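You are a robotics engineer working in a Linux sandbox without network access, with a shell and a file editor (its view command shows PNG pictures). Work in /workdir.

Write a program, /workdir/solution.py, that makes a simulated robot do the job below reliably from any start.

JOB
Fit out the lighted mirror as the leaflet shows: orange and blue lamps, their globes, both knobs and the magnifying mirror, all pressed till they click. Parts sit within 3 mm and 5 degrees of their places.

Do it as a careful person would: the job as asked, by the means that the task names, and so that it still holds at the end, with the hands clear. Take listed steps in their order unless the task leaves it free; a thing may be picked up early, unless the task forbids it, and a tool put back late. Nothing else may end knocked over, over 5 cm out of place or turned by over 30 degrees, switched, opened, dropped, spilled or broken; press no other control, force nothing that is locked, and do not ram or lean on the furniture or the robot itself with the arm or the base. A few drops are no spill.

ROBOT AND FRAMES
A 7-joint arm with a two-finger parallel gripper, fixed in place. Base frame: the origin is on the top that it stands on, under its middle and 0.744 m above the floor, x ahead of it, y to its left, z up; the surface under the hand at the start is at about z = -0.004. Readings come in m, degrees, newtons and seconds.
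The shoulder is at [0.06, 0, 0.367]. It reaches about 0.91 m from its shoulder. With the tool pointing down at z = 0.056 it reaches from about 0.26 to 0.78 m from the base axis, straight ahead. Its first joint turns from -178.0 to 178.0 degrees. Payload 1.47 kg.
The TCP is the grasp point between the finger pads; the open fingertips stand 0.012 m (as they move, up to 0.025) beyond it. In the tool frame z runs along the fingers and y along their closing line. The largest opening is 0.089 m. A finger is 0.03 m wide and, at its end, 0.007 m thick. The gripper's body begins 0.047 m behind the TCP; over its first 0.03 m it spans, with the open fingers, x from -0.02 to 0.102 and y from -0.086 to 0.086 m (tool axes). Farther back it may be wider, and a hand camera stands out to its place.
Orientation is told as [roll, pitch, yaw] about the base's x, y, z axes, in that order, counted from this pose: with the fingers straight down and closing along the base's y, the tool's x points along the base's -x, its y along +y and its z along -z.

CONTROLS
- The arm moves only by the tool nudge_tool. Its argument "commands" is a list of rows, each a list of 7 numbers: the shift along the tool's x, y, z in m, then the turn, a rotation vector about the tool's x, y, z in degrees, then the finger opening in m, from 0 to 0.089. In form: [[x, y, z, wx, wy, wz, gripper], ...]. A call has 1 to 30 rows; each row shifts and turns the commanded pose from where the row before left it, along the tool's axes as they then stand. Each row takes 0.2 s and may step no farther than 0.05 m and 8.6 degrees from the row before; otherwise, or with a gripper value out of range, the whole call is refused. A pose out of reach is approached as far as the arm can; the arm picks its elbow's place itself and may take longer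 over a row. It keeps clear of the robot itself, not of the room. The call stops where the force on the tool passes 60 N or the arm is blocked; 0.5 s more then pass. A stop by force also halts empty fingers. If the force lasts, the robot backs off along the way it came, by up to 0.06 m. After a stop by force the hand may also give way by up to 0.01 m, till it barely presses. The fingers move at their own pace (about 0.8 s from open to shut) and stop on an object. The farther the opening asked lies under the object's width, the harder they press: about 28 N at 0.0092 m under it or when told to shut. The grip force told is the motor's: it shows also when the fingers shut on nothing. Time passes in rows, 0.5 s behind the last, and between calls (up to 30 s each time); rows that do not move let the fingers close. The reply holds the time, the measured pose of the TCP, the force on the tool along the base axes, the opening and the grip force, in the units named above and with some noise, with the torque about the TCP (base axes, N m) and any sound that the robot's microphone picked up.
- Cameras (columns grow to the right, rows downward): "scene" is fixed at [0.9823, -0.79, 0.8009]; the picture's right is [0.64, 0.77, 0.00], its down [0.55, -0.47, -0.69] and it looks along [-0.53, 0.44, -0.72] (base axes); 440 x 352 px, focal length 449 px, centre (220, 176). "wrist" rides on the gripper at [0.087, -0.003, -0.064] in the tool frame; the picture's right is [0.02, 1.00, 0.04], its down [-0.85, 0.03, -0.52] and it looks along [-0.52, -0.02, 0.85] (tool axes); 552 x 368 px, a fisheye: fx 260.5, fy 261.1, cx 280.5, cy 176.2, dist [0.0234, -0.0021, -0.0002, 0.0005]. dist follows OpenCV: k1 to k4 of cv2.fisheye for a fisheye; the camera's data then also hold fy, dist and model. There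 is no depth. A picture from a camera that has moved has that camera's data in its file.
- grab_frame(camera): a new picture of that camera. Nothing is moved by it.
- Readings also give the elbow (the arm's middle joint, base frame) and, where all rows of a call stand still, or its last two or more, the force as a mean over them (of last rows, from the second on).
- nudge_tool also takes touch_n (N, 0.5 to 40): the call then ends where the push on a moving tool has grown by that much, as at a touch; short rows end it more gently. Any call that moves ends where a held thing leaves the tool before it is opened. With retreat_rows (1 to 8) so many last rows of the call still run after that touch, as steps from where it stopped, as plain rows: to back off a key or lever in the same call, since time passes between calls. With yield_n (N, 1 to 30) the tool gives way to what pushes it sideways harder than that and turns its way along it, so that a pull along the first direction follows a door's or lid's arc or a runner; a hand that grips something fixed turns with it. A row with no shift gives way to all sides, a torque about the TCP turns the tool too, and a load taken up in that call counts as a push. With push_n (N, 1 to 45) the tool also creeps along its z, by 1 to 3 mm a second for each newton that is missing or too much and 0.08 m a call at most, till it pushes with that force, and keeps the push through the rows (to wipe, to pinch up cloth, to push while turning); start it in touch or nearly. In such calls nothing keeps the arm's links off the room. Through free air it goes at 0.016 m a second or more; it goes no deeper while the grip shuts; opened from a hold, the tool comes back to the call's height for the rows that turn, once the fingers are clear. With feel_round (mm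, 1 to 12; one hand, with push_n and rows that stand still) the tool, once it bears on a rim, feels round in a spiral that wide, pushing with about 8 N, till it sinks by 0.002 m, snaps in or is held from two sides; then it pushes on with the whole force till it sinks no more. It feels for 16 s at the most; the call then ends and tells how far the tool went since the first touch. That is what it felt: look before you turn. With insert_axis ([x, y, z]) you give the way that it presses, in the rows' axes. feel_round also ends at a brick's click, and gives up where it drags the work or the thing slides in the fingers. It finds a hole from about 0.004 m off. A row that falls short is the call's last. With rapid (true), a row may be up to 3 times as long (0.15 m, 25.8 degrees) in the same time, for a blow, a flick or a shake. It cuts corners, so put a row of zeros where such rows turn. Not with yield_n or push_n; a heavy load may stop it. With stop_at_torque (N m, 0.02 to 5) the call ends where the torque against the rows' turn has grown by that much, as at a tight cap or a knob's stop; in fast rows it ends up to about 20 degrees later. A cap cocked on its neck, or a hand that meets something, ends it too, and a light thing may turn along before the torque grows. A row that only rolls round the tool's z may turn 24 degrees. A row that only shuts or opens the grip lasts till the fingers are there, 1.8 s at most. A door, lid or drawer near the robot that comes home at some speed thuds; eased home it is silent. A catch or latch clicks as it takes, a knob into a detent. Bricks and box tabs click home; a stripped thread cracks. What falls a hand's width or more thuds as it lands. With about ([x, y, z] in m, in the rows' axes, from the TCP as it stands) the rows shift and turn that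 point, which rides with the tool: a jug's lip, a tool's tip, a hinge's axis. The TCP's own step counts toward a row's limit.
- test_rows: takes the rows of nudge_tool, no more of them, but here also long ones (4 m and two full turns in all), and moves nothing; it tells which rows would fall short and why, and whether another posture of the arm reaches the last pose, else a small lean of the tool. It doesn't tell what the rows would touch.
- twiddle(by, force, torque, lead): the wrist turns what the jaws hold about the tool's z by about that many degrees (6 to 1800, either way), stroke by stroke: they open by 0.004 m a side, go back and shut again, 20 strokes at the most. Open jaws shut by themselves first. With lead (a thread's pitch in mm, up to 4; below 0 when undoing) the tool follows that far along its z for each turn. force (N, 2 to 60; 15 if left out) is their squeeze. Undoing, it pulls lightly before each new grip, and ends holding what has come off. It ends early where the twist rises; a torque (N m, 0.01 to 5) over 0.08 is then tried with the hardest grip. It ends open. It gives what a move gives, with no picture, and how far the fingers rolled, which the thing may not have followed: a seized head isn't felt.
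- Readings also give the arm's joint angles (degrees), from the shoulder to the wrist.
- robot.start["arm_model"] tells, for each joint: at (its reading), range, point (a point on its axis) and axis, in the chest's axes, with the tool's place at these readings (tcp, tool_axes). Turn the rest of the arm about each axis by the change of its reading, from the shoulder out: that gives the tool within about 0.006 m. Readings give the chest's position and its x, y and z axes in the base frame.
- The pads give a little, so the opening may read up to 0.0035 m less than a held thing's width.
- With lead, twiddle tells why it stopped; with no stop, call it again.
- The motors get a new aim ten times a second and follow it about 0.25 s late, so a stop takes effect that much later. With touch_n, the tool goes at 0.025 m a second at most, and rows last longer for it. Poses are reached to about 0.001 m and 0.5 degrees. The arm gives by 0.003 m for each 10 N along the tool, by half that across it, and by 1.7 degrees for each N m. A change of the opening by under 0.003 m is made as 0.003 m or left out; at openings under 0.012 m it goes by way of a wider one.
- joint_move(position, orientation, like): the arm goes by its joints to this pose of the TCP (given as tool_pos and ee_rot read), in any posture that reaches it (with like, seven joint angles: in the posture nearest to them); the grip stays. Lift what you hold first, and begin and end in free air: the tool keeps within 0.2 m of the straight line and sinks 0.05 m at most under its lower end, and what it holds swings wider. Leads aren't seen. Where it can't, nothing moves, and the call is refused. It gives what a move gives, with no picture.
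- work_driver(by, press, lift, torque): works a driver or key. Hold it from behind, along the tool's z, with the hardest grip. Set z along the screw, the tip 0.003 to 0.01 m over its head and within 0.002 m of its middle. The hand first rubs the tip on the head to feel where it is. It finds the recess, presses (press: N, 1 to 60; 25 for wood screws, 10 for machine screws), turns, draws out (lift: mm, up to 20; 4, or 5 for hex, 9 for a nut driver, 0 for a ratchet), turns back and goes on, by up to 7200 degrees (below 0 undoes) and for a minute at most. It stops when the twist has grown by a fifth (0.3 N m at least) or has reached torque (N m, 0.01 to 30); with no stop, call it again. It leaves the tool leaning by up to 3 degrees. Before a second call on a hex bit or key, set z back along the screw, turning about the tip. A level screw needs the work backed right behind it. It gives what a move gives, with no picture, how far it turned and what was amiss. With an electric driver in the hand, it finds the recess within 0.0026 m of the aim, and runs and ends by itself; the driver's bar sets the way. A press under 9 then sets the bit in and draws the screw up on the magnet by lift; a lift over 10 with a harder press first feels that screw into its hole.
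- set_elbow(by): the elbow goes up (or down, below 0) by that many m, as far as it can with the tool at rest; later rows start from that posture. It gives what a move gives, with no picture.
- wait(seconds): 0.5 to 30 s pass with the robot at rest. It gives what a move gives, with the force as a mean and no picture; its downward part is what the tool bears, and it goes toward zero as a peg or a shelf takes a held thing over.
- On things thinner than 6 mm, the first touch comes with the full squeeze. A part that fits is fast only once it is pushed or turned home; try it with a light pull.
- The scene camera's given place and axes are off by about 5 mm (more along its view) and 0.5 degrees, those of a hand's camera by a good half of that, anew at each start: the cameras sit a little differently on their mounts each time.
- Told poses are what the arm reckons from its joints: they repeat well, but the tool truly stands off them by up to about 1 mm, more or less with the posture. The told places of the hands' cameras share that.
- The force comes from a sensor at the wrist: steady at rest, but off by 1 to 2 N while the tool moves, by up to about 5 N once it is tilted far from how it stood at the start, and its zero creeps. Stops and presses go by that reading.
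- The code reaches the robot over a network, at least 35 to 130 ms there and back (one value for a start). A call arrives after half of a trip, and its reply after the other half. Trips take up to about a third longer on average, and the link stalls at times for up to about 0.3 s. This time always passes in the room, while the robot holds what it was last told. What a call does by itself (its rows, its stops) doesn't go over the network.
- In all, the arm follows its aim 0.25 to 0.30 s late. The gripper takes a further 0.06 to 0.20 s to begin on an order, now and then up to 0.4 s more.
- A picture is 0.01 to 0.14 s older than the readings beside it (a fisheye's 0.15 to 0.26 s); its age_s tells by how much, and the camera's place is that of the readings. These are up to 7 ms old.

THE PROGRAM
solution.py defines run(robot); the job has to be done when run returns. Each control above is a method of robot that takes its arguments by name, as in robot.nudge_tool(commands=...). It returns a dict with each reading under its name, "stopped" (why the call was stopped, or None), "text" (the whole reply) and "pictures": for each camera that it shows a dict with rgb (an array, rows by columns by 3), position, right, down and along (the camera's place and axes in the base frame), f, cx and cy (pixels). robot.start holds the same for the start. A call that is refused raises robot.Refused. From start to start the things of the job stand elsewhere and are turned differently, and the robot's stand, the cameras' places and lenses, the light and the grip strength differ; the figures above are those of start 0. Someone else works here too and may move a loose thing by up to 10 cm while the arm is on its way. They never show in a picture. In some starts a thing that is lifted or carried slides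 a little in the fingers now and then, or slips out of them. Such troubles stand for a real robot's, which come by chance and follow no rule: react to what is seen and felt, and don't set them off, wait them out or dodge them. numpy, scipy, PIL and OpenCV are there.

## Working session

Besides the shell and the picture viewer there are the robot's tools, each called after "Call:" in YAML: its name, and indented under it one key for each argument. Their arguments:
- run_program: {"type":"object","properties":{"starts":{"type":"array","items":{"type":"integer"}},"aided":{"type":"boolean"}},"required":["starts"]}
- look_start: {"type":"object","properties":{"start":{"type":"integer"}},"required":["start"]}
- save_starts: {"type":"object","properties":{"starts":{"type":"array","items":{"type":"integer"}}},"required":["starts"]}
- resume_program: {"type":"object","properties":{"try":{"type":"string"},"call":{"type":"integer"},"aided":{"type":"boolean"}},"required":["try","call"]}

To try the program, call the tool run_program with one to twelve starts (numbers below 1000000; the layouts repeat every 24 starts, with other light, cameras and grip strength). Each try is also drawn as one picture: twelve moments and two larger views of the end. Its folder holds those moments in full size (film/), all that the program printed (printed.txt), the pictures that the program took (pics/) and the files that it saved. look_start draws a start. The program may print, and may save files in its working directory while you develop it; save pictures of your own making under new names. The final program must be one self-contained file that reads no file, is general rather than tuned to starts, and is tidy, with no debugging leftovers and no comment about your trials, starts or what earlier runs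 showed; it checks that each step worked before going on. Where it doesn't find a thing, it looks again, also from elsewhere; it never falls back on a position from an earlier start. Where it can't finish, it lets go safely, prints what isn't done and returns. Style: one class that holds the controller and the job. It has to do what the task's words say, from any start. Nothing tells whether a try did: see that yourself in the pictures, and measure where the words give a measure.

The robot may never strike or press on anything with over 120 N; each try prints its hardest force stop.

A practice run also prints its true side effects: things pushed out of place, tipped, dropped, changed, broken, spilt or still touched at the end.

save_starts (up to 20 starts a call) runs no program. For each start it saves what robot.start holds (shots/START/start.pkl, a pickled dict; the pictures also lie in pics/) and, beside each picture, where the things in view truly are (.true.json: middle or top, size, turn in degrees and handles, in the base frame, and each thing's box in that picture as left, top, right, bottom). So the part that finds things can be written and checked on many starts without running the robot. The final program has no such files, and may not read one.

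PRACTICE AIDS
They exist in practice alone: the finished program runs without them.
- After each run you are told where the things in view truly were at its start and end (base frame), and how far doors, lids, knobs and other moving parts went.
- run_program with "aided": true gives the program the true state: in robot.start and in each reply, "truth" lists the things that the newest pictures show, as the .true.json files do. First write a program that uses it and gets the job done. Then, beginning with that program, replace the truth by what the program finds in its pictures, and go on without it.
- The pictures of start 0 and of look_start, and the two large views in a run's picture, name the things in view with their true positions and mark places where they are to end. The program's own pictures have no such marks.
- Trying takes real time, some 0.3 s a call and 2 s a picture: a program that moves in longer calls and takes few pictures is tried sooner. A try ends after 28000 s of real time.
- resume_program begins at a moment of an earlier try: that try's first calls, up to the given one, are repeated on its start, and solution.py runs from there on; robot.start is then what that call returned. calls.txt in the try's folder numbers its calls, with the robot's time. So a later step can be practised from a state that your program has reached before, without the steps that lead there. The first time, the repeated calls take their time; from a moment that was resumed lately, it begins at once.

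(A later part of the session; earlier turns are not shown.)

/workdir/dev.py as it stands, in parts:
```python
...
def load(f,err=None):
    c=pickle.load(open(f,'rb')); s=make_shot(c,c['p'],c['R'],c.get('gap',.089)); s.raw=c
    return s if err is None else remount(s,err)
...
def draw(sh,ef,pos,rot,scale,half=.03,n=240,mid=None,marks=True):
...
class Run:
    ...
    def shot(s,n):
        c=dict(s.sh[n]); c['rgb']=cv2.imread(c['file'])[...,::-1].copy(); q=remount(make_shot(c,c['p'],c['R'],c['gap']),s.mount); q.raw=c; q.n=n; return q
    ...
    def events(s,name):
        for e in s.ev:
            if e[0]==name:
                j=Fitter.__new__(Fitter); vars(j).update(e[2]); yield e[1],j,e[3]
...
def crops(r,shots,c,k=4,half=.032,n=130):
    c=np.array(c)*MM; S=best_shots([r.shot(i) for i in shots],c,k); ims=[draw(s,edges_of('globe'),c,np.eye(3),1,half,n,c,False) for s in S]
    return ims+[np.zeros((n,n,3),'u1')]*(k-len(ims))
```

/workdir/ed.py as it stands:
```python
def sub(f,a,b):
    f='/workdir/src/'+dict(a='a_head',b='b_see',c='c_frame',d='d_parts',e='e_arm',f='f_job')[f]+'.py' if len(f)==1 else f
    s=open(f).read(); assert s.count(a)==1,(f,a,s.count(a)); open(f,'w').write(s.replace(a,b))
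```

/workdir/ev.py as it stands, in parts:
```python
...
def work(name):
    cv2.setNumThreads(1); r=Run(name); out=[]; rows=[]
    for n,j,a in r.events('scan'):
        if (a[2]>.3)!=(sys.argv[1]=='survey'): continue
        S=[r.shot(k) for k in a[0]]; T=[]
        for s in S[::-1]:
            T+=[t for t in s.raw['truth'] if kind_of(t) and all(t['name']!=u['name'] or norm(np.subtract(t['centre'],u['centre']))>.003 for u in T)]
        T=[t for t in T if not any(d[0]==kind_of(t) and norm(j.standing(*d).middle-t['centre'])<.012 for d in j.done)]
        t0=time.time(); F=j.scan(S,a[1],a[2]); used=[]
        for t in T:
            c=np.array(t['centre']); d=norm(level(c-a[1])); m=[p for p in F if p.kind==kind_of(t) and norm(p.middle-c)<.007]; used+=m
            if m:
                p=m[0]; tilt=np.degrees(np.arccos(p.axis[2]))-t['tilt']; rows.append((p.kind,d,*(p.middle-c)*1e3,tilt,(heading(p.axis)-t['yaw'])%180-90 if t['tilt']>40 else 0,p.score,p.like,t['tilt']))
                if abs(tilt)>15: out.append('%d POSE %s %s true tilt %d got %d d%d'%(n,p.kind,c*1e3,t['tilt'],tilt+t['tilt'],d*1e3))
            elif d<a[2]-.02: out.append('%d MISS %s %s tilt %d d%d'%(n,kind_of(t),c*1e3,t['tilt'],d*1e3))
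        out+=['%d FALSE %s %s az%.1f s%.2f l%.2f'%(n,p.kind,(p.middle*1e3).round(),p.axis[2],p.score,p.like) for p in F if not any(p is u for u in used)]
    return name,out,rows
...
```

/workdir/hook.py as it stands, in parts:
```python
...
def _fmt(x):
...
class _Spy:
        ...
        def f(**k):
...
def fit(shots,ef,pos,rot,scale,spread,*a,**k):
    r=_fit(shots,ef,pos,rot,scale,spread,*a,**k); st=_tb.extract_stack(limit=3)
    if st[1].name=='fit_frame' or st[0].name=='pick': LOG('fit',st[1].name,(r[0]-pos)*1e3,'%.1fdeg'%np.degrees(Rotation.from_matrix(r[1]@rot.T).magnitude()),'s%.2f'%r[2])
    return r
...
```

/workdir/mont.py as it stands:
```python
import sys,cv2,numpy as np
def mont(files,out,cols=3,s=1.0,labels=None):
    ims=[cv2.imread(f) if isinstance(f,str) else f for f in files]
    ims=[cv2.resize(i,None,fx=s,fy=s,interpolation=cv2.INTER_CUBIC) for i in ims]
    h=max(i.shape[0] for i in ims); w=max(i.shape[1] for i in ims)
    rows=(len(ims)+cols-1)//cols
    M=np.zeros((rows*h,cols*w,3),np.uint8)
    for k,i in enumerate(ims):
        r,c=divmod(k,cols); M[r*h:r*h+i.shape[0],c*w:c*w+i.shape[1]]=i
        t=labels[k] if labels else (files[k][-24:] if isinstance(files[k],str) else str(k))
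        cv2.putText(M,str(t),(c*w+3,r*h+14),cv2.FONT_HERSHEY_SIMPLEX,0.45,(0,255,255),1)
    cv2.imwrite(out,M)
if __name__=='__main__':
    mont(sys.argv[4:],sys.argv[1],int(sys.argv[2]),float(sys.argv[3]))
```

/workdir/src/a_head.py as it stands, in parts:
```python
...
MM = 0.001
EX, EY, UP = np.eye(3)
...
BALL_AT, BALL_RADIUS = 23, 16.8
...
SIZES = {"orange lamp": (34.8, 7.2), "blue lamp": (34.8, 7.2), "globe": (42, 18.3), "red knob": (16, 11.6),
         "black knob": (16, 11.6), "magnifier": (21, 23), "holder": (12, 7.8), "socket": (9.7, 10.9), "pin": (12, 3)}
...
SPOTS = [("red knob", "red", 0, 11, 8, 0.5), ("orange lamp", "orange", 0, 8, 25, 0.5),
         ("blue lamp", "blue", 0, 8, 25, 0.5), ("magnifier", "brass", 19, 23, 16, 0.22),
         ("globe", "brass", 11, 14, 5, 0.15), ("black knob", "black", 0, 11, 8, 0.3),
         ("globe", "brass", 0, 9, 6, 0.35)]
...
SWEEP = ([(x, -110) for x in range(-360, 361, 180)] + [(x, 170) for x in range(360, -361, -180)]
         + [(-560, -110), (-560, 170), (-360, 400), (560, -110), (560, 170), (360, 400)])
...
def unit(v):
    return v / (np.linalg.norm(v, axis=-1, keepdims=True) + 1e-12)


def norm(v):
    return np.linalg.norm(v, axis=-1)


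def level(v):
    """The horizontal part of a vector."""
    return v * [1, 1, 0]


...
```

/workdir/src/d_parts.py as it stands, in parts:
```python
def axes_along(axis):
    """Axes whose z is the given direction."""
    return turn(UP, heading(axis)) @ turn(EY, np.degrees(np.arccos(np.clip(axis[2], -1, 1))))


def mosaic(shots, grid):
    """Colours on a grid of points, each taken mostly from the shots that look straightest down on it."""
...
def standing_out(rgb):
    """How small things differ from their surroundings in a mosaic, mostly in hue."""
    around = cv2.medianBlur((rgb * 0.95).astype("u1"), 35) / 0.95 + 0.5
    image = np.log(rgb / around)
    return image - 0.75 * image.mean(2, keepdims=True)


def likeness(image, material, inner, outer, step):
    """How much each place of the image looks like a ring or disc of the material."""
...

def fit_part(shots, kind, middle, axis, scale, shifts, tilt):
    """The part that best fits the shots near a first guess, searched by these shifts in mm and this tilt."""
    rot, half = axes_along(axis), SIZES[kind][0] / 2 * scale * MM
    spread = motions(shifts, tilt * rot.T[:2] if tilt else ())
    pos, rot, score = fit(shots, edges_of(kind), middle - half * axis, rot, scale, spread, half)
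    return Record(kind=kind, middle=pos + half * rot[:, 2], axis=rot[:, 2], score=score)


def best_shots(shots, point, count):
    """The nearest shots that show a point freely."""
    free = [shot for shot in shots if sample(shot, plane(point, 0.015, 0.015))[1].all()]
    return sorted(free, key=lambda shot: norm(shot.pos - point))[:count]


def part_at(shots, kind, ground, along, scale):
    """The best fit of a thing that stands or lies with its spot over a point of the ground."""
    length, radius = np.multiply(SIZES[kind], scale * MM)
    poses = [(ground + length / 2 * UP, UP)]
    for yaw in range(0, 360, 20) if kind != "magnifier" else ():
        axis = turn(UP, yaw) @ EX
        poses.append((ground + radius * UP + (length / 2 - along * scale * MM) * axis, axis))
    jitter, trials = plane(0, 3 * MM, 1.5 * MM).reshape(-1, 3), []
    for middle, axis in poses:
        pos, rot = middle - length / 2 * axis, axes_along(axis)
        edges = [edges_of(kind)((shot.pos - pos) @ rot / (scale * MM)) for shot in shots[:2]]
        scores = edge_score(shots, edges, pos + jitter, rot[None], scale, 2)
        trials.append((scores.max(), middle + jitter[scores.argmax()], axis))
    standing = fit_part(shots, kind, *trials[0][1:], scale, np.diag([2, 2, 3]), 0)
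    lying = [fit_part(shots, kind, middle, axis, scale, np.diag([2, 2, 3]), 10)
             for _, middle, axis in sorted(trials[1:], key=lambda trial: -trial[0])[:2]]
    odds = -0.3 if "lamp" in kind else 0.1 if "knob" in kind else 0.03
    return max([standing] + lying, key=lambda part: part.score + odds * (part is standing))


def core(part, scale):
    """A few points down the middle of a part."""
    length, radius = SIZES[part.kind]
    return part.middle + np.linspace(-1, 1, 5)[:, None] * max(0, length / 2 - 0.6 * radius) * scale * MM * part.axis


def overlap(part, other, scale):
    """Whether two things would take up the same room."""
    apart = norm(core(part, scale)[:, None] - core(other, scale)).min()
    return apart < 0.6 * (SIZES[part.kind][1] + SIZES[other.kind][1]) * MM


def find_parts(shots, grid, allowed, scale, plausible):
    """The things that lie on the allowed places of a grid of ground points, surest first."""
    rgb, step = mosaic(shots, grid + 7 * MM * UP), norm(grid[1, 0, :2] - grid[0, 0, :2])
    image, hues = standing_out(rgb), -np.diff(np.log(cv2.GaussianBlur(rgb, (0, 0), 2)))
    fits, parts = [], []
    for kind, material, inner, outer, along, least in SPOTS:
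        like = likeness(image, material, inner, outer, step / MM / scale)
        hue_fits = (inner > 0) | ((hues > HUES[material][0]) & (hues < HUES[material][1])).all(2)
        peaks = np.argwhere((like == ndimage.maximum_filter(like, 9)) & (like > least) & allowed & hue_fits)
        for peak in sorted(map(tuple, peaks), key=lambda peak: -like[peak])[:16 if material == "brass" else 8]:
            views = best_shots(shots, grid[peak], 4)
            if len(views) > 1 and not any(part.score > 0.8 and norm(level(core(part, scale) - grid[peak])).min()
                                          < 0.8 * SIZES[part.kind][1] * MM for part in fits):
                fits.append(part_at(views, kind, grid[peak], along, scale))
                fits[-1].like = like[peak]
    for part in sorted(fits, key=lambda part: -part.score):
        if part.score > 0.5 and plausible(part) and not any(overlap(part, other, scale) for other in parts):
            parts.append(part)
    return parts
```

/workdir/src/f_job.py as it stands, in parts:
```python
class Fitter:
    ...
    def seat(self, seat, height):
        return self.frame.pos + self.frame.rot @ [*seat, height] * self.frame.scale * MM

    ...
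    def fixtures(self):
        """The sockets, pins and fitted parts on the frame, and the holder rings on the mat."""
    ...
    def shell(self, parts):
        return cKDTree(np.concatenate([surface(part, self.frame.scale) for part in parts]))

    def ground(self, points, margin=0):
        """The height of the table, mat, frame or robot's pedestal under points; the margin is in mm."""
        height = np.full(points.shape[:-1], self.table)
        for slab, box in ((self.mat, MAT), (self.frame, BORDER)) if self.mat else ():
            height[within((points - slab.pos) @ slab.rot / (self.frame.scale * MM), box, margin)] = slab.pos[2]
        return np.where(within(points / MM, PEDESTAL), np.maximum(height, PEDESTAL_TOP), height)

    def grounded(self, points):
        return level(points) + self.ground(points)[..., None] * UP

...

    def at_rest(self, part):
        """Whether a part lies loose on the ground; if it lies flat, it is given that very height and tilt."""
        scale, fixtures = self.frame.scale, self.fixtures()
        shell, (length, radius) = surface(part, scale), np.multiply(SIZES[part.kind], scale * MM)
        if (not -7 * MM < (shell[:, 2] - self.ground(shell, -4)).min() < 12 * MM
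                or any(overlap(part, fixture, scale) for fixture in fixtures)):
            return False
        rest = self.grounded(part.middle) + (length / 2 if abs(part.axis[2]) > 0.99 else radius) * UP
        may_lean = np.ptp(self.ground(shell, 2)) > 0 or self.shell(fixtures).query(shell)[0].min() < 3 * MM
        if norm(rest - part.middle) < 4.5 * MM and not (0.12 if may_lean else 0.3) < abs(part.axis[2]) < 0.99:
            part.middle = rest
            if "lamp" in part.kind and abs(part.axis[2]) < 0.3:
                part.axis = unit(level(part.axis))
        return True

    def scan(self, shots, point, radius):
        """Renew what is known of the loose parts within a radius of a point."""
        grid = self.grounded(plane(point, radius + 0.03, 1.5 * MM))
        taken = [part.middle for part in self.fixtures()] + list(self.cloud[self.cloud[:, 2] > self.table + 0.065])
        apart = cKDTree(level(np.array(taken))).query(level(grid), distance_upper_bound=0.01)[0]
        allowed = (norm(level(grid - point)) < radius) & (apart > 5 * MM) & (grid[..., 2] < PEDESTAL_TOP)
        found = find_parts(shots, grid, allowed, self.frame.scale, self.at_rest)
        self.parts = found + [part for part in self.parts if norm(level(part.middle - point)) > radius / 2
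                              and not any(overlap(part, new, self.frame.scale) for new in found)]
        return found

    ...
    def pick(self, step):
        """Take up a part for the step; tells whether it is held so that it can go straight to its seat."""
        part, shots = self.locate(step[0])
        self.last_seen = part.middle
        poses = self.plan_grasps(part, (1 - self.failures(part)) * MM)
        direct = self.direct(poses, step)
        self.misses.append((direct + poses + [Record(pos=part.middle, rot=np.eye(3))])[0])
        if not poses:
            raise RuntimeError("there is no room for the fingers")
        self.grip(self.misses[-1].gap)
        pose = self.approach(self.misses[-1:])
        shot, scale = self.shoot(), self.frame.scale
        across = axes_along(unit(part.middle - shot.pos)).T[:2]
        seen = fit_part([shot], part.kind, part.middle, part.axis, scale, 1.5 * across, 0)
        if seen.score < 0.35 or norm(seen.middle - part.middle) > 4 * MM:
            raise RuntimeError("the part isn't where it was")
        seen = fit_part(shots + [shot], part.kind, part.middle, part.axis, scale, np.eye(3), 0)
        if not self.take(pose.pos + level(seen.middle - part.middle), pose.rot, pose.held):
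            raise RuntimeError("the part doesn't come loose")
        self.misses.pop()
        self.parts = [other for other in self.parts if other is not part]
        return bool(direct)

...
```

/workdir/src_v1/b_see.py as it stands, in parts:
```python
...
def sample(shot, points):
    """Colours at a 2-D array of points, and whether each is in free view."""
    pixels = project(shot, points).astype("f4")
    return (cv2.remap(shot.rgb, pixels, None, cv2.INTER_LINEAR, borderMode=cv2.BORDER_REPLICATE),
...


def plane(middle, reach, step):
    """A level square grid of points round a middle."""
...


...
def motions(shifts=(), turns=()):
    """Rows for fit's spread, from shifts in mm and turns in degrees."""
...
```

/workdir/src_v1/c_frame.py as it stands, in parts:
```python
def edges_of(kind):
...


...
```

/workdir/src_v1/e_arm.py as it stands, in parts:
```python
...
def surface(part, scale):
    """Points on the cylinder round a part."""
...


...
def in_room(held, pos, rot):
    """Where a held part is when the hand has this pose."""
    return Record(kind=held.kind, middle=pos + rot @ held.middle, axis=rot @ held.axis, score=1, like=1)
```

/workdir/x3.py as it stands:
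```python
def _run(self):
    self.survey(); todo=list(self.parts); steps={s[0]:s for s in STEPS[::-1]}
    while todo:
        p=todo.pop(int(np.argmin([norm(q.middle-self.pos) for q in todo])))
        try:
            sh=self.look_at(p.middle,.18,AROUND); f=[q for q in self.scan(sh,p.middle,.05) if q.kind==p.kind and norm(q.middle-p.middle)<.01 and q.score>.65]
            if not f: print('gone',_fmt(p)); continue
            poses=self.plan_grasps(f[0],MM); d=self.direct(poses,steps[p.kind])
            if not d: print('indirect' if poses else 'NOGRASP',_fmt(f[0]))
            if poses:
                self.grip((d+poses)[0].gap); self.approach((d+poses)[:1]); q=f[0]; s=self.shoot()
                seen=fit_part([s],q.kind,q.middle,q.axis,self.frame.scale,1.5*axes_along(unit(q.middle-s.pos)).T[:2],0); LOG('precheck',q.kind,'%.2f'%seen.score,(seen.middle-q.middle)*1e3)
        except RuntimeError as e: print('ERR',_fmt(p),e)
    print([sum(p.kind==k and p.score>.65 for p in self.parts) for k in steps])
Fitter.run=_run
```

View /workdir/v/a.png

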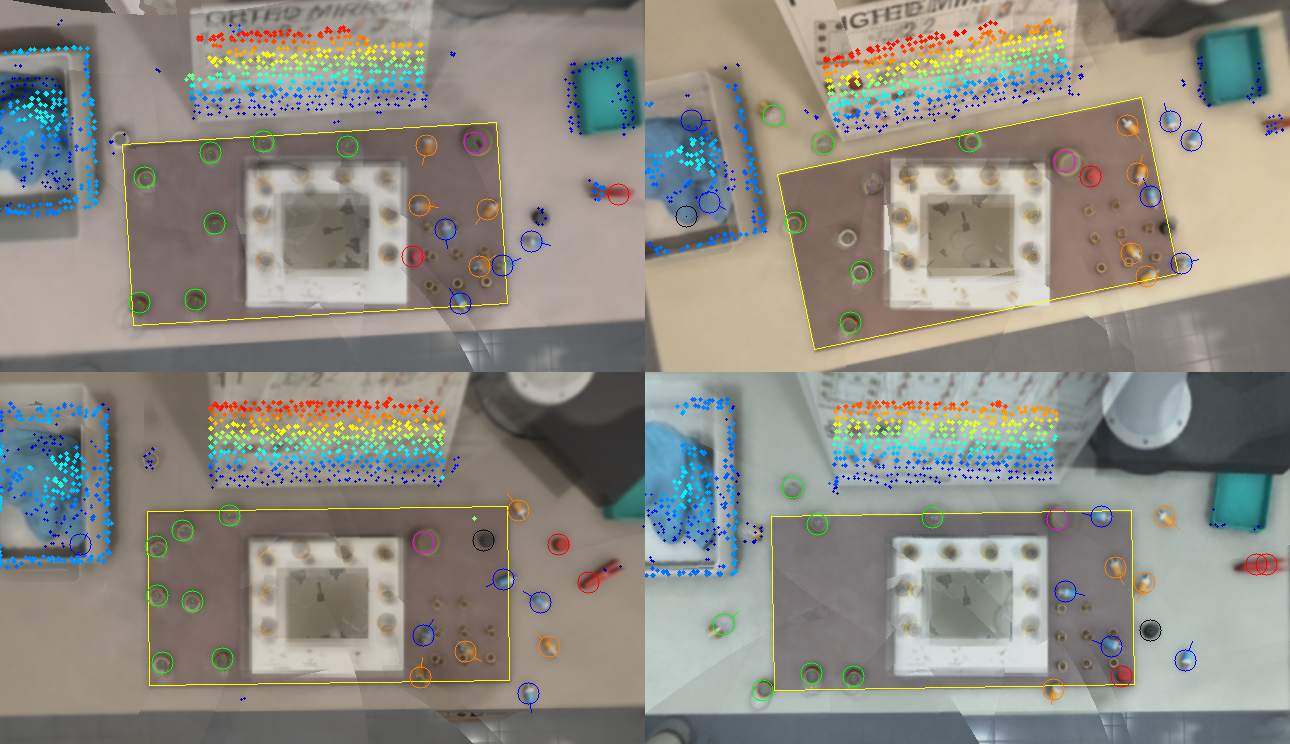

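```bash
cd /workdir && cat > t19.py <<'E'
from dev import *
C={'026_start1':[(351,-630,5),(470,125,5)],'026_start12':[(276,-586,8),(354,-646,8),(454,-86,9),(117,-734,8)],'026_start15':[(640,-375,5)],'026_start22':[(248,-704,8),(272,215,2)]}
rows=[]
for n,cs in C.items():
    r=Run(n); k,j,a=next(r.events('scan')); S=[r.shot(i) for i in a[0]]
    W=[sample(s,np.array([[j.seat(p,0) for p in ((0,80),(20,-100),(-106,-10),(106,-10))]])) for s in S]
    W=np.array([np.median(c[f>0],0) for c,f in W if f.sum()>2]); print(n,'white',W.mean(0),W.std(0),(-np.diff(np.log(W))).mean(0),(-np.diff(np.log(W))).std(0))
    for c in cs:
        g=j.grounded(plane(np.array(c)*MM,.045,1.5*MM)); rgb=mosaic(S,g+7*MM*UP); im=standing_out(rgb); h=-np.diff(np.log(cv2.GaussianBlur(rgb,(0,0),2)))
        o=[]
        for kind,m,i,ou,al,le in SPOTS[4:]:
            L=likeness(im,m,i,ou,1.5)[18:43,18:43]; p=np.unravel_index(L.argmax(),L.shape); o.append('%.2f %s'%(L.max(),h[p[0]+18,p[1]+18]))
        print(c,*o)
        rows.append(np.hstack([cv2.resize(rgb.clip(0,255).astype('u1')[...,::-1],(130,130)),cv2.resize((im*500+128).clip(0,255).astype('u1')[...,::-1],(130,130))]+crops(r,a[0],c,3)))
rows.append(rows[0]*0)
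cv2.imwrite('v/a.png',np.hstack([np.vstack(rows[:5]),np.vstack(rows[5:])]))
E
python3 t19.py
```

```text
026_start1 white [249.38 248.14 245.91] [11.39 12.37 13.79] [0.01 0.01] [0.   0.01]
(351, -630, 5) 0.50 [0.05 0.04] 0.68 [0.05 0.03] 0.45 [0.12 0.27]
(470, 125, 5) 0.06 [-0.   -0.04] 0.51 [ 0.01 -0.03] 0.11 [0.06 0.04]
026_start12 white [257.83 250.42 236.42] [ 6.74 10.14 10.03] [0.03 0.06] [0.02 0.  ]
(276, -586, 8) 0.47 [0.1  0.06] 0.48 [0.1  0.06] 0.30 [0.19 0.17]
(354, -646, 8) 0.19 [0.12 0.1 ] 0.35 [0.11 0.09] 0.18 [0.1 0.2]
(454, -86, 9) 0.10 [0.07 0.01] 0.41 [0.11 0.03] 0.06 [0.09 0.11]
(117, -734, 8) 0.33 [0.11 0.18] 0.22 [0.09 0.15] 0.25 [0.13 0.22]
026_start15 white [249.44 243.08 230.19] [11.8  12.39 12.09] [0.03 0.05] [0.01 0.  ]
(640, -375, 5) 0.06 [0.07 0.09] 0.16 [0.07 0.09] 0.07 [0.07 0.09]
026_start22 white [250.67 258.85 260.28] [12.35  4.99  3.3 ] [-0.03 -0.01] [0.03 0.01]
(248, -704, 8) 0.18 [-0.01  0.11] 0.17 [-0.06 -0.  ] 0.64 [0.12 0.5 ]
(272, 215, 2) 0.06 [0.02 0.04] 0.19 [-0.04  0.04] 0.30 [0.92 0.01]
```

View /workdir/v/a.png

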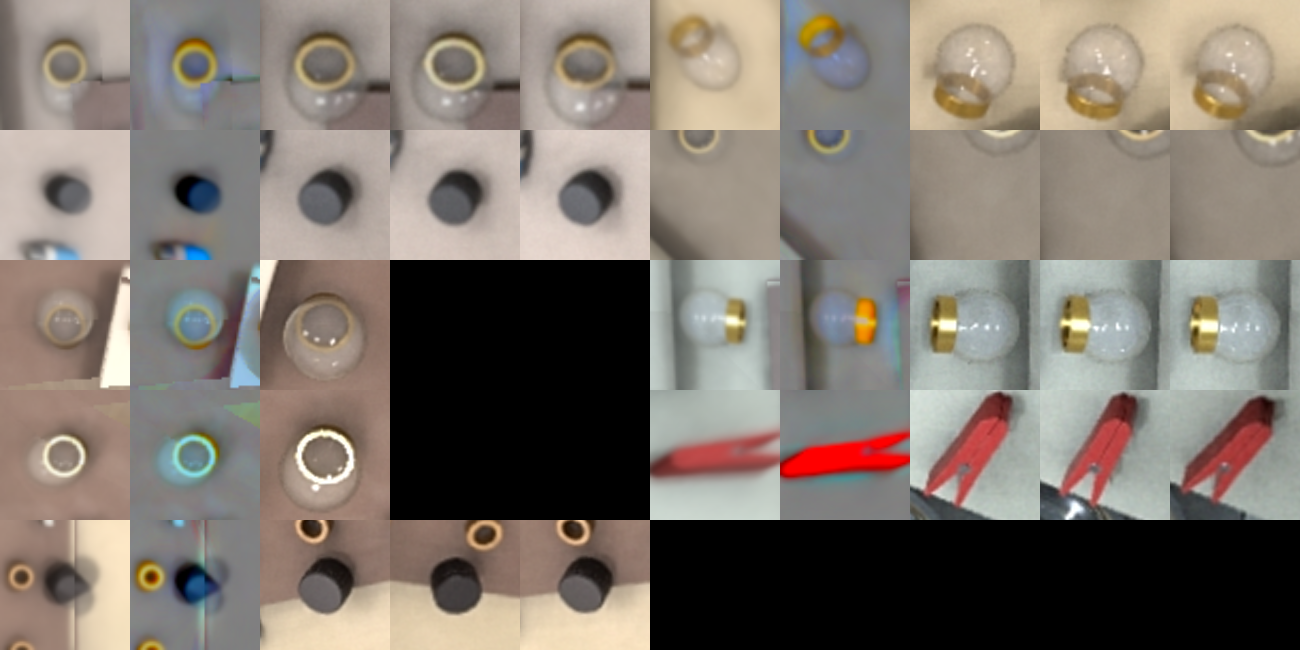

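```bash
cd /workdir && cat > t20.py <<'E'
import dev
from dev import *
C={'026_start1':[(351,-630,5),(470,125,5)],'026_start12':[(454,-86,9),(117,-734,8)],'026_start15':[(600,-385,5)],'026_start22':[(248,-704,8),(272,215,2)]}
pa=dev.part_at
for n,cs in C.items():
    r=Run(n)
    def f(sh,kind,g,al,sc):
        p=pa(sh,kind,g,al,sc)
        if min(norm(level(g-np.array(c)*MM)) for c in cs)<.03: print('  ',kind,g*1e3,'->',p.middle*1e3,p.axis,'%.2f'%p.score,len(sh),j.at_rest(p))
        return p
    dev.part_at=f
    for k,j,a in r.events('scan'):
        if a[2]>.3 or min(norm(level(a[1]-np.array(c)*MM)) for c in cs)<.03:
            print(n,k); j.scan([r.shot(i) for i in a[0]],a[1],a[2])
E
python3 t20.py
```

```text
026_start1 153
   globe [ 349.52 -629.62   -2.92] -> [ 352.2  -629.8    16.54] [0. 0. 1.] 0.84 3 False
   globe [ 337.52 -631.12   -2.92] -> [ 352.14 -629.8    16.6 ] [0. 0. 1.] 0.84 3 False
026_start12 157
   magnifier [ 119.05 -731.68   -6.61] -> [ 120.58 -733.75   11.04] [0. 0. 1.] 0.23 4 True
   globe [  98.05 -749.68   -6.61] -> [ 115.4  -734.75   10.2 ] [0.78 0.63 0.  ] 0.83 4 True
026_start12 182
   magnifier [ 100.4  -736.25   -6.61] -> [  85.99 -741.14  -28.58] [0. 0. 1.] 0.32 3 False
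   magnifier [ 116.9  -728.75   -6.61] -> [ 119.44 -730.29   11.42] [0. 0. 1.] 0.24 3 True
   globe [  94.4  -745.25   -6.61] -> [  86.42 -757.06    7.4 ] [-0.69 -0.69  0.2 ] 0.75 3 False
   globe [ 116.9  -740.75   -6.61] -> [ 108.27 -751.38   29.9 ] [ 0.16 -0.51  0.84] 0.66 3 True
026_start15 154
026_start22 153
   red knob [272.54 216.8   -6.55] -> [271.83 226.24  -0.51] [0. 0. 1.] 0.83 4 True
   red knob [277.04 191.3   -6.55] -> [272.98 208.77  -2.64] [0. 0. 1.] 0.89 4 True
   magnifier [ 244.04 -707.2    -6.55] -> [ 239.37 -706.83  -12.02] [0. 0. 1.] 0.46 3 False
   globe [ 244.04 -696.7    -6.55] -> [ 244.12 -705.66    1.39] [-0.03 -0.98  0.21] 0.86 3 False
026_start22 327
   red knob [277.48 201.27  -6.55] -> [278.05 198.82  -3.54] [0. 0. 1.] 0.60 3 True
026_start22 337
   red knob [277.83 199.24  -6.55] -> [279.16 196.55  -3.96] [0. 0. 1.] 0.58 3 True
```

```bash
cd /workdir && python3 - <<'E'
from ed import sub
sub('b','''    middle, cover = pos + pivot * rot[:, 2], np.eye(len(spread))
''','''    middle, cover, moved = pos + pivot * rot[:, 2], np.eye(len(spread)), 0
''')
sub('b','''        best = draws[np.argsort(-scores)[:len(draws) // 8]]
        cover = 0.3 * cover + 0.7 * best.T @ best / len(best)
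''','''        best = draws[np.argsort(0.006 * norm(moved + draws) ** 2 - scores)[:len(draws) // 8]]
        cover, moved = 0.3 * cover + 0.7 * best.T @ best / len(best), moved + best.mean(0)
''')
sub('f','''        if (not -7 * MM < (shell[:, 2] - self.ground(shell, -4)).min() < 12 * MM
''','''        ground = self.ground(shell, 2)
        if (not ground.min() - 9 * MM < shell[:, 2].min() < ground.max() + 12 * MM
''')
sub('f','np.ptp(self.ground(shell, 2)) > 0','np.ptp(ground) > 0')
sub('d','''        for peak in sorted(map(tuple, peaks), key=lambda peak: -like[peak])[:16 if material == "brass" else 8]:
            views = best_shots(shots, grid[peak], 4)
            if len(views) > 1 and not any(part.score > 0.8 and norm(level(core(part, scale) - grid[peak])).min()
                                          < 0.8 * SIZES[part.kind][1] * MM for part in fits):
                fits.append(part_at(views, kind, grid[peak], along, scale))
                fits[-1].like = like[peak]
''','''        duds = 0
        for peak in sorted(map(tuple, peaks), key=lambda peak: -like[peak]):
            explained = any(part.score > 0.75 and norm(level(core(part, scale) - grid[peak])).min()
                            < 0.8 * SIZES[part.kind][1] * MM for part in fits)
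            views = [] if explained or duds > 7 else best_shots(shots, grid[peak], 4)
            if len(views) > 1:
                part = part_at(views, kind, grid[peak], along, scale)
                part.like = like[peak]
                if part.score > 0.5 and plausible(part):
                    fits.append(part)
                else:
                    duds += 1
''')
sub('d','if part.score > 0.5 and plausible(part) and not any(overlap','if not any(overlap')
sub('a','''SWEEP = ([(x, -110) for x in range(-360, 361, 180)] + [(x, 170) for x in range(360, -361, -180)]
         + [(-560, -110), (-560, 170), (-360, 400), (560, -110), (560, 170), (360, 400)])
''','''NEAR = [(x * way, y) for way, y in ((1, -130), (-1, 40), (1, 210)) for x in range(-360, 361, 180)]
FAR = [(x * way, y) for way in (1, -1) for x, y in ((560, -100), (560, 150), (360, 400))]
''')
sub('f','SWEEP[:10]','NEAR'); sub('f','spot in SWEEP]','spot in NEAR + FAR]')
E
cat > t21.py <<'E'
import dev
from dev import *
def ballc(shots,part,scale):
    o=[]
    for s in shots:
        c=part.middle+2*MM*part.axis; A=axes_along(unit(s.pos-c)); a=np.linspace(0,2*np.pi,40); R=np.c_[np.cos(a),np.sin(a),0*a]@A.T; R=R[R@part.axis>-.5]
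        rgb,fr=sample(s,c+np.array([13,15,19,21])[:,None,None]*scale*MM*R); L=np.log(rgb); d=L[:2].mean(0)-L[2:].mean(0); o.append(d)
    d=np.concatenate(o); d=d-.75*d.mean(1,keepdims=True)
    return np.median(d,0)*100
for n in sys.argv[1:]:
    r=Run(n)
    for k,j,a in r.events('scan'):
        T=[t for i in a[0] for t in r.sh[i]['truth'] if 'globe' in t['name'] and t['tilt']>40 and norm(level(np.array(t['centre'])-a[1]))<a[2]]
        if not T: continue
        S=[r.shot(i) for i in a[0]]
        for p in j.scan(S,a[1],a[2]):
            if p.kind=='globe' and p.axis[2]<.9:
                q=Record(kind='globe',middle=p.middle-2*15.8*MM*p.axis,axis=-p.axis); V=best_shots(S,p.middle,4); q=fit_part(V,'globe',q.middle,q.axis,j.frame.scale,np.eye(3),5)
                print(n,k,p.middle*1e3,p.axis,'err %.0f'%min(norm(np.array(t['centre'])-p.middle)*1e3 for t in T),'s %.2f %.2f'%(p.score,q.score),ballc(V,p,j.frame.scale),ballc(V,q,j.frame.scale))
E
python3 ev.py survey 026_start1 026_start12 026_start15 026_start22 | grep -v "magnifier"; python3 t21.py 026_start12 026_start22 022_start0
```

```text
rt1 153 FALSE black knob [469. 126.   5.] az1.0 s0.95 l0.52
rt1 153 FALSE red knob [549. -98.  14.] az1.0 s0.95 l0.71
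rt1 153 FALSE globe [ 500. -456.   27.] az1.0 s0.90 l0.54
t12 157 MISS globe [ 276. -586.   23.] tilt 0 d172
t12 157 MISS globe [ 354. -646.   23.] tilt 0 d220
t12 157 FALSE red knob [ 336. -198.   10.] az1.0 s0.95 l0.63
t12 157 FALSE black knob [453. -86.  10.] az1.0 s0.95 l0.43
t12 157 FALSE globe [ 183. -656.   15.] az1.0 s0.78 l0.59
t12 157 FALSE globe [ 294. -319.   46.] az0.0 s0.69 l0.45
t12 157 FALSE blue lamp [  90. -888.    1.] az0.0 s0.54 l0.63
t15 154 FALSE red knob [187. 243.   4.] az1.0 s0.95 l0.75
t15 154 FALSE black knob [277. 143.  12.] az1.0 s0.95 l0.69
t15 154 FALSE red knob [199. 327.   4.] az1.0 s0.84 l0.61
t22 153 FALSE black knob [398.  22.   1.] az1.0 s0.95 l0.54
t22 153 FALSE red knob [483. -27.   9.] az1.0 s0.95 l0.70
t22 153 FALSE red knob [277. 198.   1.] az1.0 s0.89 l0.54
t22 153 FALSE globe [ 530. -670.   14.] az1.0 s0.85 l0.55
t22 153 FALSE red knob [273. 222.   1.] az1.0 s0.83 l0.56
t22 153 FALSE black knob [   4. -740.   -4.] az1.0 s0.82 l0.40
t22 153 FALSE globe [ 495. -657.   20.] az-0.2 s0.54 l0.17
t22 153 FALSE black knob [ -18. -470.    7.] az1.0 s0.52 l0.46
blue lamp 16 mean [-0.18  0.31  0.15 -1.3  -5.91] sd [ 0.71  0.77  0.55  4.   14.86] score [0.62 0.75 0.83] like [0.67 0.7  0.79]
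globe 26 mean [ 0.27 -0.02  0.13 -0.71  0.19] sd [0.86 0.75 0.25 2.57 2.28] score [0.78 0.8  0.84] like [0.18 0.3  0.49]
orange lamp 16 mean [ 0.05  0.11  0.33 -0.21  7.48] sd [ 1.17  0.5   0.8   2.33 16.18] score [0.79 0.82 0.86] like [0.62 0.67 0.75]
026_start12 157 [ 115.17 -734.95   12.07] [0.78 0.63 0.01] err 2 s 0.83 0.76 [-0.38  1.05  5.41] [3.02 1.9  0.95]
026_start12 157 [ 293.83 -319.43   45.55] [-0.96 -0.29  0.02] err 452 s 0.69 0.57 [1.55 0.1  0.19] [0.37 0.24 0.13]
026_start12 182 [  91.56 -757.43   12.07] [-0.6  -0.78  0.17] err 35 s 0.75 0.82 [1.26 1.6  1.65] [-1.08  0.23  4.75]
026_start22 153 [ 247.86 -704.89   11.55] [-0.03 -0.98  0.19] err 1 s 0.87 0.67 [2.59 4.29 8.09] [-0.55  0.04 -0.05]
026_start22 153 [ 414.21 -745.6    11.55] [-0.66  0.75  0.01] err 3 s 0.78 0.65 [-0.48  0.49  1.94] [ 0.16 -0.15 -0.27]
026_start22 153 [ 495.12 -656.81   19.71] [-0.95  0.25 -0.18] err 120 s 0.54 0.64 [-0.21 -0.19 -0.06] [ 1.62  1.28 -0.12]
026_start22 441 [ 410.88 -748.61   11.55] [-0.75  0.65 -0.11] err 6 s 0.77 0.60 [0.01 0.62 3.15] [-0.12 -0.19 -0.33]
022_start0 130 [ 354.9  -653.88   14.51] [ 0.01 -1.    0.03] err 1 s 0.88 0.71 [1.17 2.18 6.49] [-0.52 -0.61 -0.41]
022_start0 855 [ 353.25 -653.56   14.51] [-0.04 -1.   -0.02] err 1 s 0.79 0.61 [0.32 1.51 5.77] [-0.8  -1.14 -0.77]
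022_start0 966 [ 353.29 -653.58   14.51] [-0.04 -1.   -0.02] err 1 s 0.80 0.61 [0.26 1.87 6.26] [-0.55 -0.9  -0.95]
022_start0 1000 [ 380.86 -510.01   22.61] [0.87 0.5  0.02] err 2 s 0.89 0.72 [0.65 5.31 7.75] [-1.46 -1.99 -1.51]
```

```bash
cd /workdir && python3 - <<'E'
from ed import sub
sub('b','np.full_like(rim, 0.3)','np.full_like(rim, BALL_TINT)')
sub('a','BALL_AT, BALL_RADIUS = 23, 16.8','BALL_AT, BALL_RADIUS, BALL_TINT = 23, 16.8, (-0.8, 0.3, 1.2)')
sub('d','''    lying = [fit_part(shots, kind, middle, axis, scale, np.diag([2, 2, 3]), 10)
             for _, middle, axis in sorted(trials[1:], key=lambda trial: -trial[0])[:2]]
''','''    lying = []
    for _, middle, axis in sorted(trials[1:], key=lambda trial: -trial[0]):
        if len(lying) < 2 or len(lying) == 2 and axis @ lying[0].axis < -0.7:
            lying.append(fit_part(shots, kind, middle, axis, scale, np.diag([2, 2, 3]), 10))
''')
E
python3 t21.py 026_start12 026_start22; cat > t22.py <<'E'
from dev import *
ims=[]
for n,ks in (('026_start22',(441,)),('026_start12',(182,)),('022_start0',(855,))):
    r=Run(n)
    for k,j,a in r.events('scan'):
        if k in ks:
            S=[r.shot(i) for i in a[0]]; p=min(j.scan(S,a[1],a[2]),key=lambda p:norm(p.middle-a[1])); sc=j.frame.scale
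            ims+=[draw(s,edges_of(p.kind),p.middle-p.axis*SIZES[p.kind][0]/2*sc*MM,axes_along(p.axis),sc,.033,200) for s in S]
r=Run('026_start22'); k,j,a=next(r.events('scan')); ims+=crops(r,a[0],(4,-740,-4),3,.1,200)
cv2.imwrite('v/a.png',np.vstack([np.hstack(ims[:6]),np.hstack(ims[6:])]))
E
python3 t22.py
```

```text
026_start12 157 [ 115.44 -734.77   12.07] [0.78 0.63 0.  ] err 2 s 0.87 0.74 [-0.55  0.9   5.42] [3.03 1.85 0.95]
026_start12 182 [ 110.29 -735.25    3.49] [ 0.78  0.63 -0.01] err 10 s 0.87 0.73 [-0.68  0.64  4.88] [1.31 0.38 0.48]
026_start22 153 [ 247.43 -704.98   11.55] [-0.02 -0.98  0.19] err 1 s 0.89 0.68 [2.63 4.09 7.57] [-0.56 -0.07 -0.14]
026_start22 153 [ 414.16 -745.43   11.55] [-0.66  0.75  0.01] err 3 s 0.78 0.64 [-0.44  0.57  2.06] [ 0.15 -0.16 -0.24]
026_start22 153 [ 493.98 -657.6    20.16] [-0.96  0.19 -0.2 ] err 119 s 0.52 0.61 [-0.13 -0.06  0.02] [1.86 1.46 0.2 ]
026_start22 441 [ 410.86 -748.57   11.55] [-0.75  0.65 -0.11] err 6 s 0.77 0.60 [-0.01  0.59  3.18] [-0.12 -0.21 -0.31]
```

View /workdir/v/a.png

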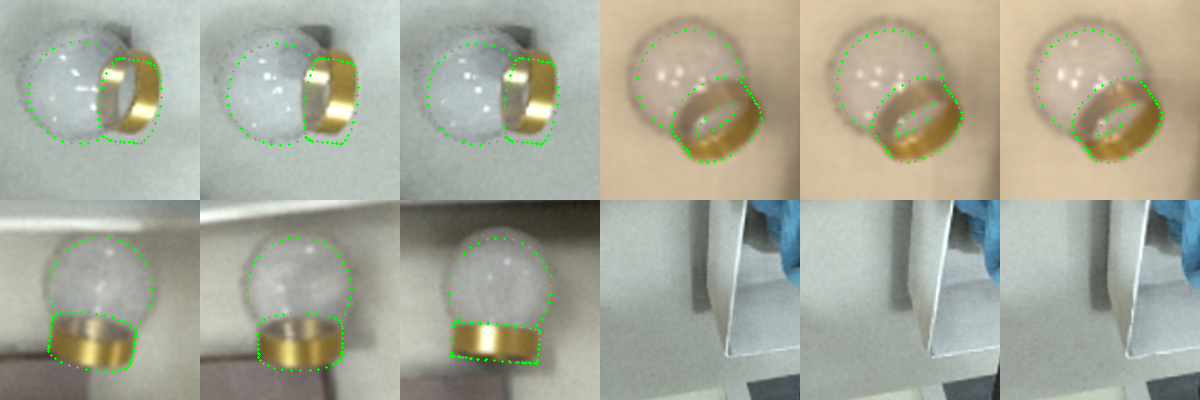

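```bash
cd /workdir && python3 - <<'E'
import json,glob,collections
C=collections.defaultdict(list)
for st in range(24):
    for f in glob.glob(f'/workdir/shots/{st}/pics/*scene*.true.json'):
        T=json.load(open(f)); T=T if isinstance(T,list) else T.get('things',T)
        for t in T: C[t['name'].split()[-1]].append(t['tilt'])
for k in C: print(k,sorted(collections.Counter(C[k]).items()))
from ed import sub
s=open('src/f_job.py').read()
def part(a,b): i=s.index(a); return s[i:s.index(b,i)] if b else s[i:]
sub('f',part('    def at_rest(','    def scan('),'''    def settle(self, shots, part):
        """A fitted part, laid flat on the ground if that fits about as well; None if it can't be lying there loose."""
        scale, upright = self.frame.scale, part.axis[2] > 0.99
        length, radius = np.multiply(SIZES[part.kind], scale * MM)
        flat = fit_part(shots, part.kind, self.grounded(part.middle) + (length / 2 if upright else radius) * UP,
                        UP if upright else unit(level(part.axis)), scale, [2 * EX, 2 * EY, UP / 5],
                        [] if upright else [5 * UP])
        if flat.score > part.score - 0.06:
            part = flat
        shell = surface(part, scale)
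        ground = self.ground(shell, 2)
        loose = not any(overlap(part, fixture, scale) for fixture in self.fixtures())
        return part if loose and ground.min() - 7 * MM < shell[:, 2].min() < ground.max() + 10 * MM else None

''')
sub('f','self.at_rest)','self.settle)')
sub('f','1.5 * across, 0)','1.5 * across)'); sub('f','scale, np.eye(3), 0)','scale, [EX, EY])')
s=open('src/d_parts.py').read()
sub('d',part('def fit_part(','def best_shots'),'''def fit_part(shots, kind, middle, axis, scale, shifts, turns=()):
    """The part that best fits the shots near a first guess, searched by these shifts and turns."""
    half = SIZES[kind][0] / 2 * scale * MM
    pos, rot, score = fit(shots, edges_of(kind), middle - half * axis, axes_along(axis), scale,
                          motions(shifts, turns), half)
    return Record(kind=kind, middle=pos + half * rot[:, 2], axis=rot[:, 2], score=score)


''')
sub('d','np.diag([2, 2, 3]), 0)','np.diag([2, 2, 3]))')
sub('d','np.diag([2, 2, 3]), 10))','np.diag([2, 2, 3]), 12 * axes_along(axis).T[:2]))')
sub('d','scale, plausible):','scale, settle):')
sub('d','''                part.like = like[peak]
                if part.score > 0.5 and plausible(part):
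                    fits.append(part)
                else:
                    duds += 1
''','''                part = part.score > 0.55 and settle(views, part)
                fits += [part] if part else []
                duds += not part
''')
sub('e',', score=1, like=1)',', score=1)')
sub('/workdir/ev.py','p.score,p.like,t','p.score,0,t'); sub('/workdir/ev.py'," s%.2f l%.2f'%(n,p.kind,(p.middle*1e3).round(),p.axis[2],p.score,p.like) for p in F if not any(p is u for u in used)]"," s%.2f'%(n,p.kind,(p.middle*1e3).round(),p.axis[2],p.score) for p in F if not any(p is u for u in used)]")
sub('/workdir/ev.py','abs(tilt)>15','abs(tilt)>(20 if a[2]>.3 else 6)')
sub('/workdir/x3.py',"    while todo:","""    for t in self.robot.start['truth']:
        k={'warm lamp':'orange lamp','cool lamp':'blue lamp','lamp globe':'globe'}.get(t['name'])
        if k and not any(p.kind==k and norm(p.middle-t['centre'])<.012 for p in todo): todo.append(Record(kind=k,middle=np.array(t['centre']),axis=UP)); print('missed',_fmt(todo[-1]))
    while todo:""")
sub('/workdir/x3.py',"print([sum(p.kind==k and p.score>.65 for p in self.parts) for k in steps])","print(*[sum(p.kind==k and p.score>.65 for p in self.parts) for k in steps])")
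E
python3 ev.py close 026_start1 026_start12 026_start15 026_start22
```

```text
frame [(0, 23)]
lamp [(66, 1), (91, 179), (92, 1), (102, 1), (114, 1), (120, 1)]
globe [(0, 153), (80, 1), (92, 7)]
rt1 235 FALSE magnifier [340.   7.  16.] az1.0 s0.93
rt1 283 FALSE red knob [549. -98.  14.] az1.0 s0.88
rt1 297 MISS orange lamp [456. -89.  12.] tilt 91 d0
rt1 333 FALSE globe [558.  15.  24.] az0.0 s0.52
rt1 392 FALSE globe [ 499. -456.   27.] az1.0 s0.87
t12 167 FALSE globe [ 183. -656.   15.] az1.0 s0.78
t12 209 POSE globe [ 354. -646.   23.] true tilt 0 got 89 d67
t12 242 FALSE blue lamp [ 249. -890.    1.] az0.0 s0.57
t12 242 FALSE blue lamp [ 197. -889.    1.] az0.0 s0.57
t12 278 FALSE magnifier [ 301. -239.   12.] az1.0 s0.91
t12 292 FALSE red knob [ 336. -197.   10.] az1.0 s0.94
t15 257 FALSE blue lamp [ 793. -409.    4.] az0.0 s0.53
t15 285 FALSE magnifier [356.  67.  15.] az1.0 s0.93
t15 300 FALSE black knob [276. 143.  12.] az1.0 s0.93
t15 388 MISS blue lamp [477. 186.  11.] tilt 91 d2
t15 428 FALSE red knob [187. 243.   4.] az1.0 s0.94
t15 443 FALSE red knob [185. 328.   4.] az1.0 s0.55
t15 452 MISS orange lamp [196. 148.   4.] tilt 91 d1
t22 209 FALSE magnifier [ 204. -151.   12.] az1.0 s0.95
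t22 269 FALSE black knob [398.  22.   1.] az1.0 s0.93
t22 297 FALSE red knob [482. -27.   9.] az1.0 s0.94
t22 327 FALSE red knob [276. 201.   1.] az1.0 s0.64
t22 337 FALSE red knob [278. 191.   5.] az0.0 s0.67
t22 424 FALSE globe [ 528. -674.   13.] az0.5 s0.83
blue lamp 15 mean [-0.15  0.21  0.24 -0.9  -6.99] sd [ 0.57  0.45  0.46  0.69 16.09] score [0.71 0.73 0.8 ] like [0. 0. 0.]
globe 24 mean [-0.08  0.17  0.08 -0.17  0.07] sd [0.94 0.58 0.22 0.55 1.19] score [0.68 0.74 0.81] like [0. 0. 0.]
orange lamp 14 mean [-0.02 -0.1   0.28 -0.74  5.48] sd [ 0.77  0.73  0.38  0.95 16.54] score [0.81 0.81 0.85] like [0. 0. 0.]
```

```bash
cd /workdir && cat > dbg.py <<'E'
"""dbg.py RUN:CALL:x,y ... : fits near a place in a logged scan, drawn"""
import dev
from dev import *
fp=dev.fit_part; rows=[]
for arg in sys.argv[1:]:
    n,k0,c=arg.split(':'); c=np.array([*map(float,c.split(',')),0])*MM; r=Run(n); print(arg)
    def f(sh,kind,m,ax,sc,shifts,turns=()):
        p=fp(sh,kind,m,ax,sc,shifts,turns)
        if norm(level(m-c))<.025 and p.score>.45: print('  ',kind,(m*1e3).round(),ax.round(1),'->',(p.middle*1e3).round(1),p.axis,'%.2f'%p.score,len(sh),len(turns))
        return p
    dev.fit_part=f
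    for k,j,a in r.events('scan'):
        if k==int(k0):
            S=[r.shot(i) for i in a[0]]; F=[p for p in j.scan(S,a[1],a[2]) if norm(level(p.middle-c))<.025]; sc=j.frame.scale; g=j.grounded(c)+.008*UP; V=(best_shots(S,g,3)+S)[:3]
            p=F[0] if F else Record(kind='globe',middle=g,axis=UP)
            rows.append(np.hstack([draw(s,edges_of(p.kind),p.middle-p.axis*SIZES[p.kind][0]/2*sc*MM,axes_along(p.axis),sc,.033,200,g,bool(F)) for s in V]))
rows+=[rows[0]*0]*(len(rows)%2)
cv2.imwrite('v/a.png',np.vstack([np.hstack(rows[i:i+2]) for i in range(0,len(rows),2)]))
E
python3 dbg.py 026_start1:297:456,-89 026_start15:388:477,186 026_start15:452:196,148 026_start22:424:528,-672 026_start12:209:354,-646 026_start22:337:278,191
```

```text
026_start1:297:456,-89
   orange lamp [457. -82.  23.] [0. 0. 1.] -> [456.2 -82.5  17. ] [0. 0. 1.] 0.64 3 0
   orange lamp [456. -88.  13.] [0.2 1.  0. ] -> [455.9 -89.3  13.4] [ 0.04  0.99 -0.12] 0.76 3 2
   orange lamp [456. -88.  13.] [-0.2  1.   0. ] -> [455.8 -89.4  13.5] [ 0.03  0.99 -0.13] 0.76 3 2
   orange lamp [457. -74.  13.] [-0.2 -1.   0. ] -> [456.4 -74.8   9.1] [-0.02 -0.61  0.79] 0.78 3 2
   orange lamp [456. -75.  13.] [-0. -1.  0.] -> [456.6 -74.7  12.7] [-0.07 -1.    0.  ] 0.50 3 1
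   black knob [475. -84.  17.] [ 0.2 -1.   0. ] -> [474.9 -83.6  12.4] [ 0.01 -0.98  0.22] 0.45 3 2
   black knob [475. -84.  17.] [-0.2  1.   0. ] -> [474.9 -83.3  12.3] [-0.01  0.98 -0.22] 0.45 3 2
   black knob [474. -84.  17.] [0.2 1.  0. ] -> [474.9 -82.9  12.1] [-0.    0.95 -0.31] 0.46 3 2
026_start15:388:477,186
   blue lamp [471. 183.  22.] [0. 0. 1.] -> [468.9 184.2  13.4] [0. 0. 1.] 0.60 3 0
   blue lamp [477. 186.  12.] [-1.  0.  0.] -> [475.7 186.   11.3] [-0.99 -0.15 -0.05] 0.81 3 2
   blue lamp [476. 185.  12.] [-0.9 -0.3  0. ] -> [475.7 186.   11.3] [-0.99 -0.16 -0.04] 0.81 3 2
   blue lamp [463. 186.  12.] [1. 0. 0.] -> [465.  184.4   9.7] [ 0.58 -0.14  0.8 ] 0.83 3 2
   blue lamp [465. 184.  12.] [ 1.  -0.2  0. ] -> [462.4 185.5  11.5] [ 1.   -0.09  0.  ] 0.57 3 1
026_start15:452:196,148
   orange lamp [195. 141.  14.] [0. 0. 1.] -> [195.2 140.6   5.3] [0. 0. 1.] 0.56 3 0
   orange lamp [195. 147.   4.] [-0.2 -1.   0. ] -> [194.7 147.3   3.4] [-0.28 -0.95 -0.13] 0.74 3 2
   orange lamp [192. 147.   4.] [ 0.2 -1.   0. ] -> [194.4 147.1   3.1] [-0.28 -0.95 -0.12] 0.74 3 2
   orange lamp [190. 134.   4.] [0.5 0.9 0. ] -> [190.5 136.1   0.8] [0.49 0.44 0.75] 0.74 3 2
   orange lamp [191. 136.   4.] [0.7 0.7 0. ] -> [190.2 135.3   3.6] [0.51 0.86 0.  ] 0.49 3 1
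026_start22:424:528,-672
   globe [ 529. -670.   14.] [0. 0. 1.] -> [ 528.1 -671.8   12.6] [0. 0. 1.] 0.82 3 0
   globe [ 528. -672.   14.] [0. 0. 1.] -> [ 528.5 -670.2   14.2] [0. 0. 1.] 0.81 3 0
   globe [ 536. -666.   12.] [-0.8 -0.6  0. ] -> [ 527.9 -673.5   12.6] [-0.2  -0.85  0.48] 0.83 3 2
   globe [ 528. -674.   12.] [-0.2 -1.   0. ] -> [ 527.9 -672.8   11.5] [-0.24 -0.97  0.  ] 0.60 3 1
026_start12:209:354,-646
   globe [ 365. -645.   20.] [-0.5 -0.9  0. ] -> [ 356.2 -644.8   25.8] [-0.82 -0.54  0.17] 0.68 3 2
   globe [ 356. -645.   20.] [-0.8 -0.5  0. ] -> [ 351.8 -647.1   20.2] [-0.86 -0.5   0.  ] 0.73 3 1
026_start22:337:278,191
   red knob [282. 183.   1.] [0. 0. 1.] -> [281.8 184.8   0.1] [0. 0. 1.] 0.54 3 0
   red knob [279. 183.   5.] [-0.8 -0.6  0. ] -> [279.4 183.   -0.8] [-0.82 -0.56  0.1 ] 0.62 3 2
   red knob [284. 183.   5.] [ 0.8 -0.6  0. ] -> [281.3 184.8  -1.6] [ 0.25 -0.93 -0.26] 0.60 3 2
   red knob [281. 183.   5.] [0.9 0.3 0. ] -> [278.7 188.5   0.7] [0.99 0.12 0.1 ] 0.70 3 2
   red knob [279. 189.   5.] [1.  0.1 0. ] -> [277.8 190.7   4.9] [0.99 0.15 0.  ] 0.67 3 1
   red knob [276. 199.   1.] [0. 0. 1.] -> [278.8 197.1  -2.9] [0. 0. 1.] 0.58 3 0
   red knob [275. 201.   5.] [ 0.2 -1.   0. ] -> [274.4 202.7   3.3] [-0.05 -0.98  0.17] 0.60 3 2
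   red knob [275. 201.   5.] [-0.2  1.   0. ] -> [274.  201.7   3.7] [-0.02  1.   -0.01] 0.57 3 2
   red knob [275. 202.   5.] [0.2 1.  0. ] -> [274.1 205.    3.1] [ 0.18  0.93 -0.34] 0.53 3 2
   red knob [279. 197.   1.] [0. 0. 1.] -> [275.5 199.4   1.3] [0. 0. 1.] 0.61 3 0
```

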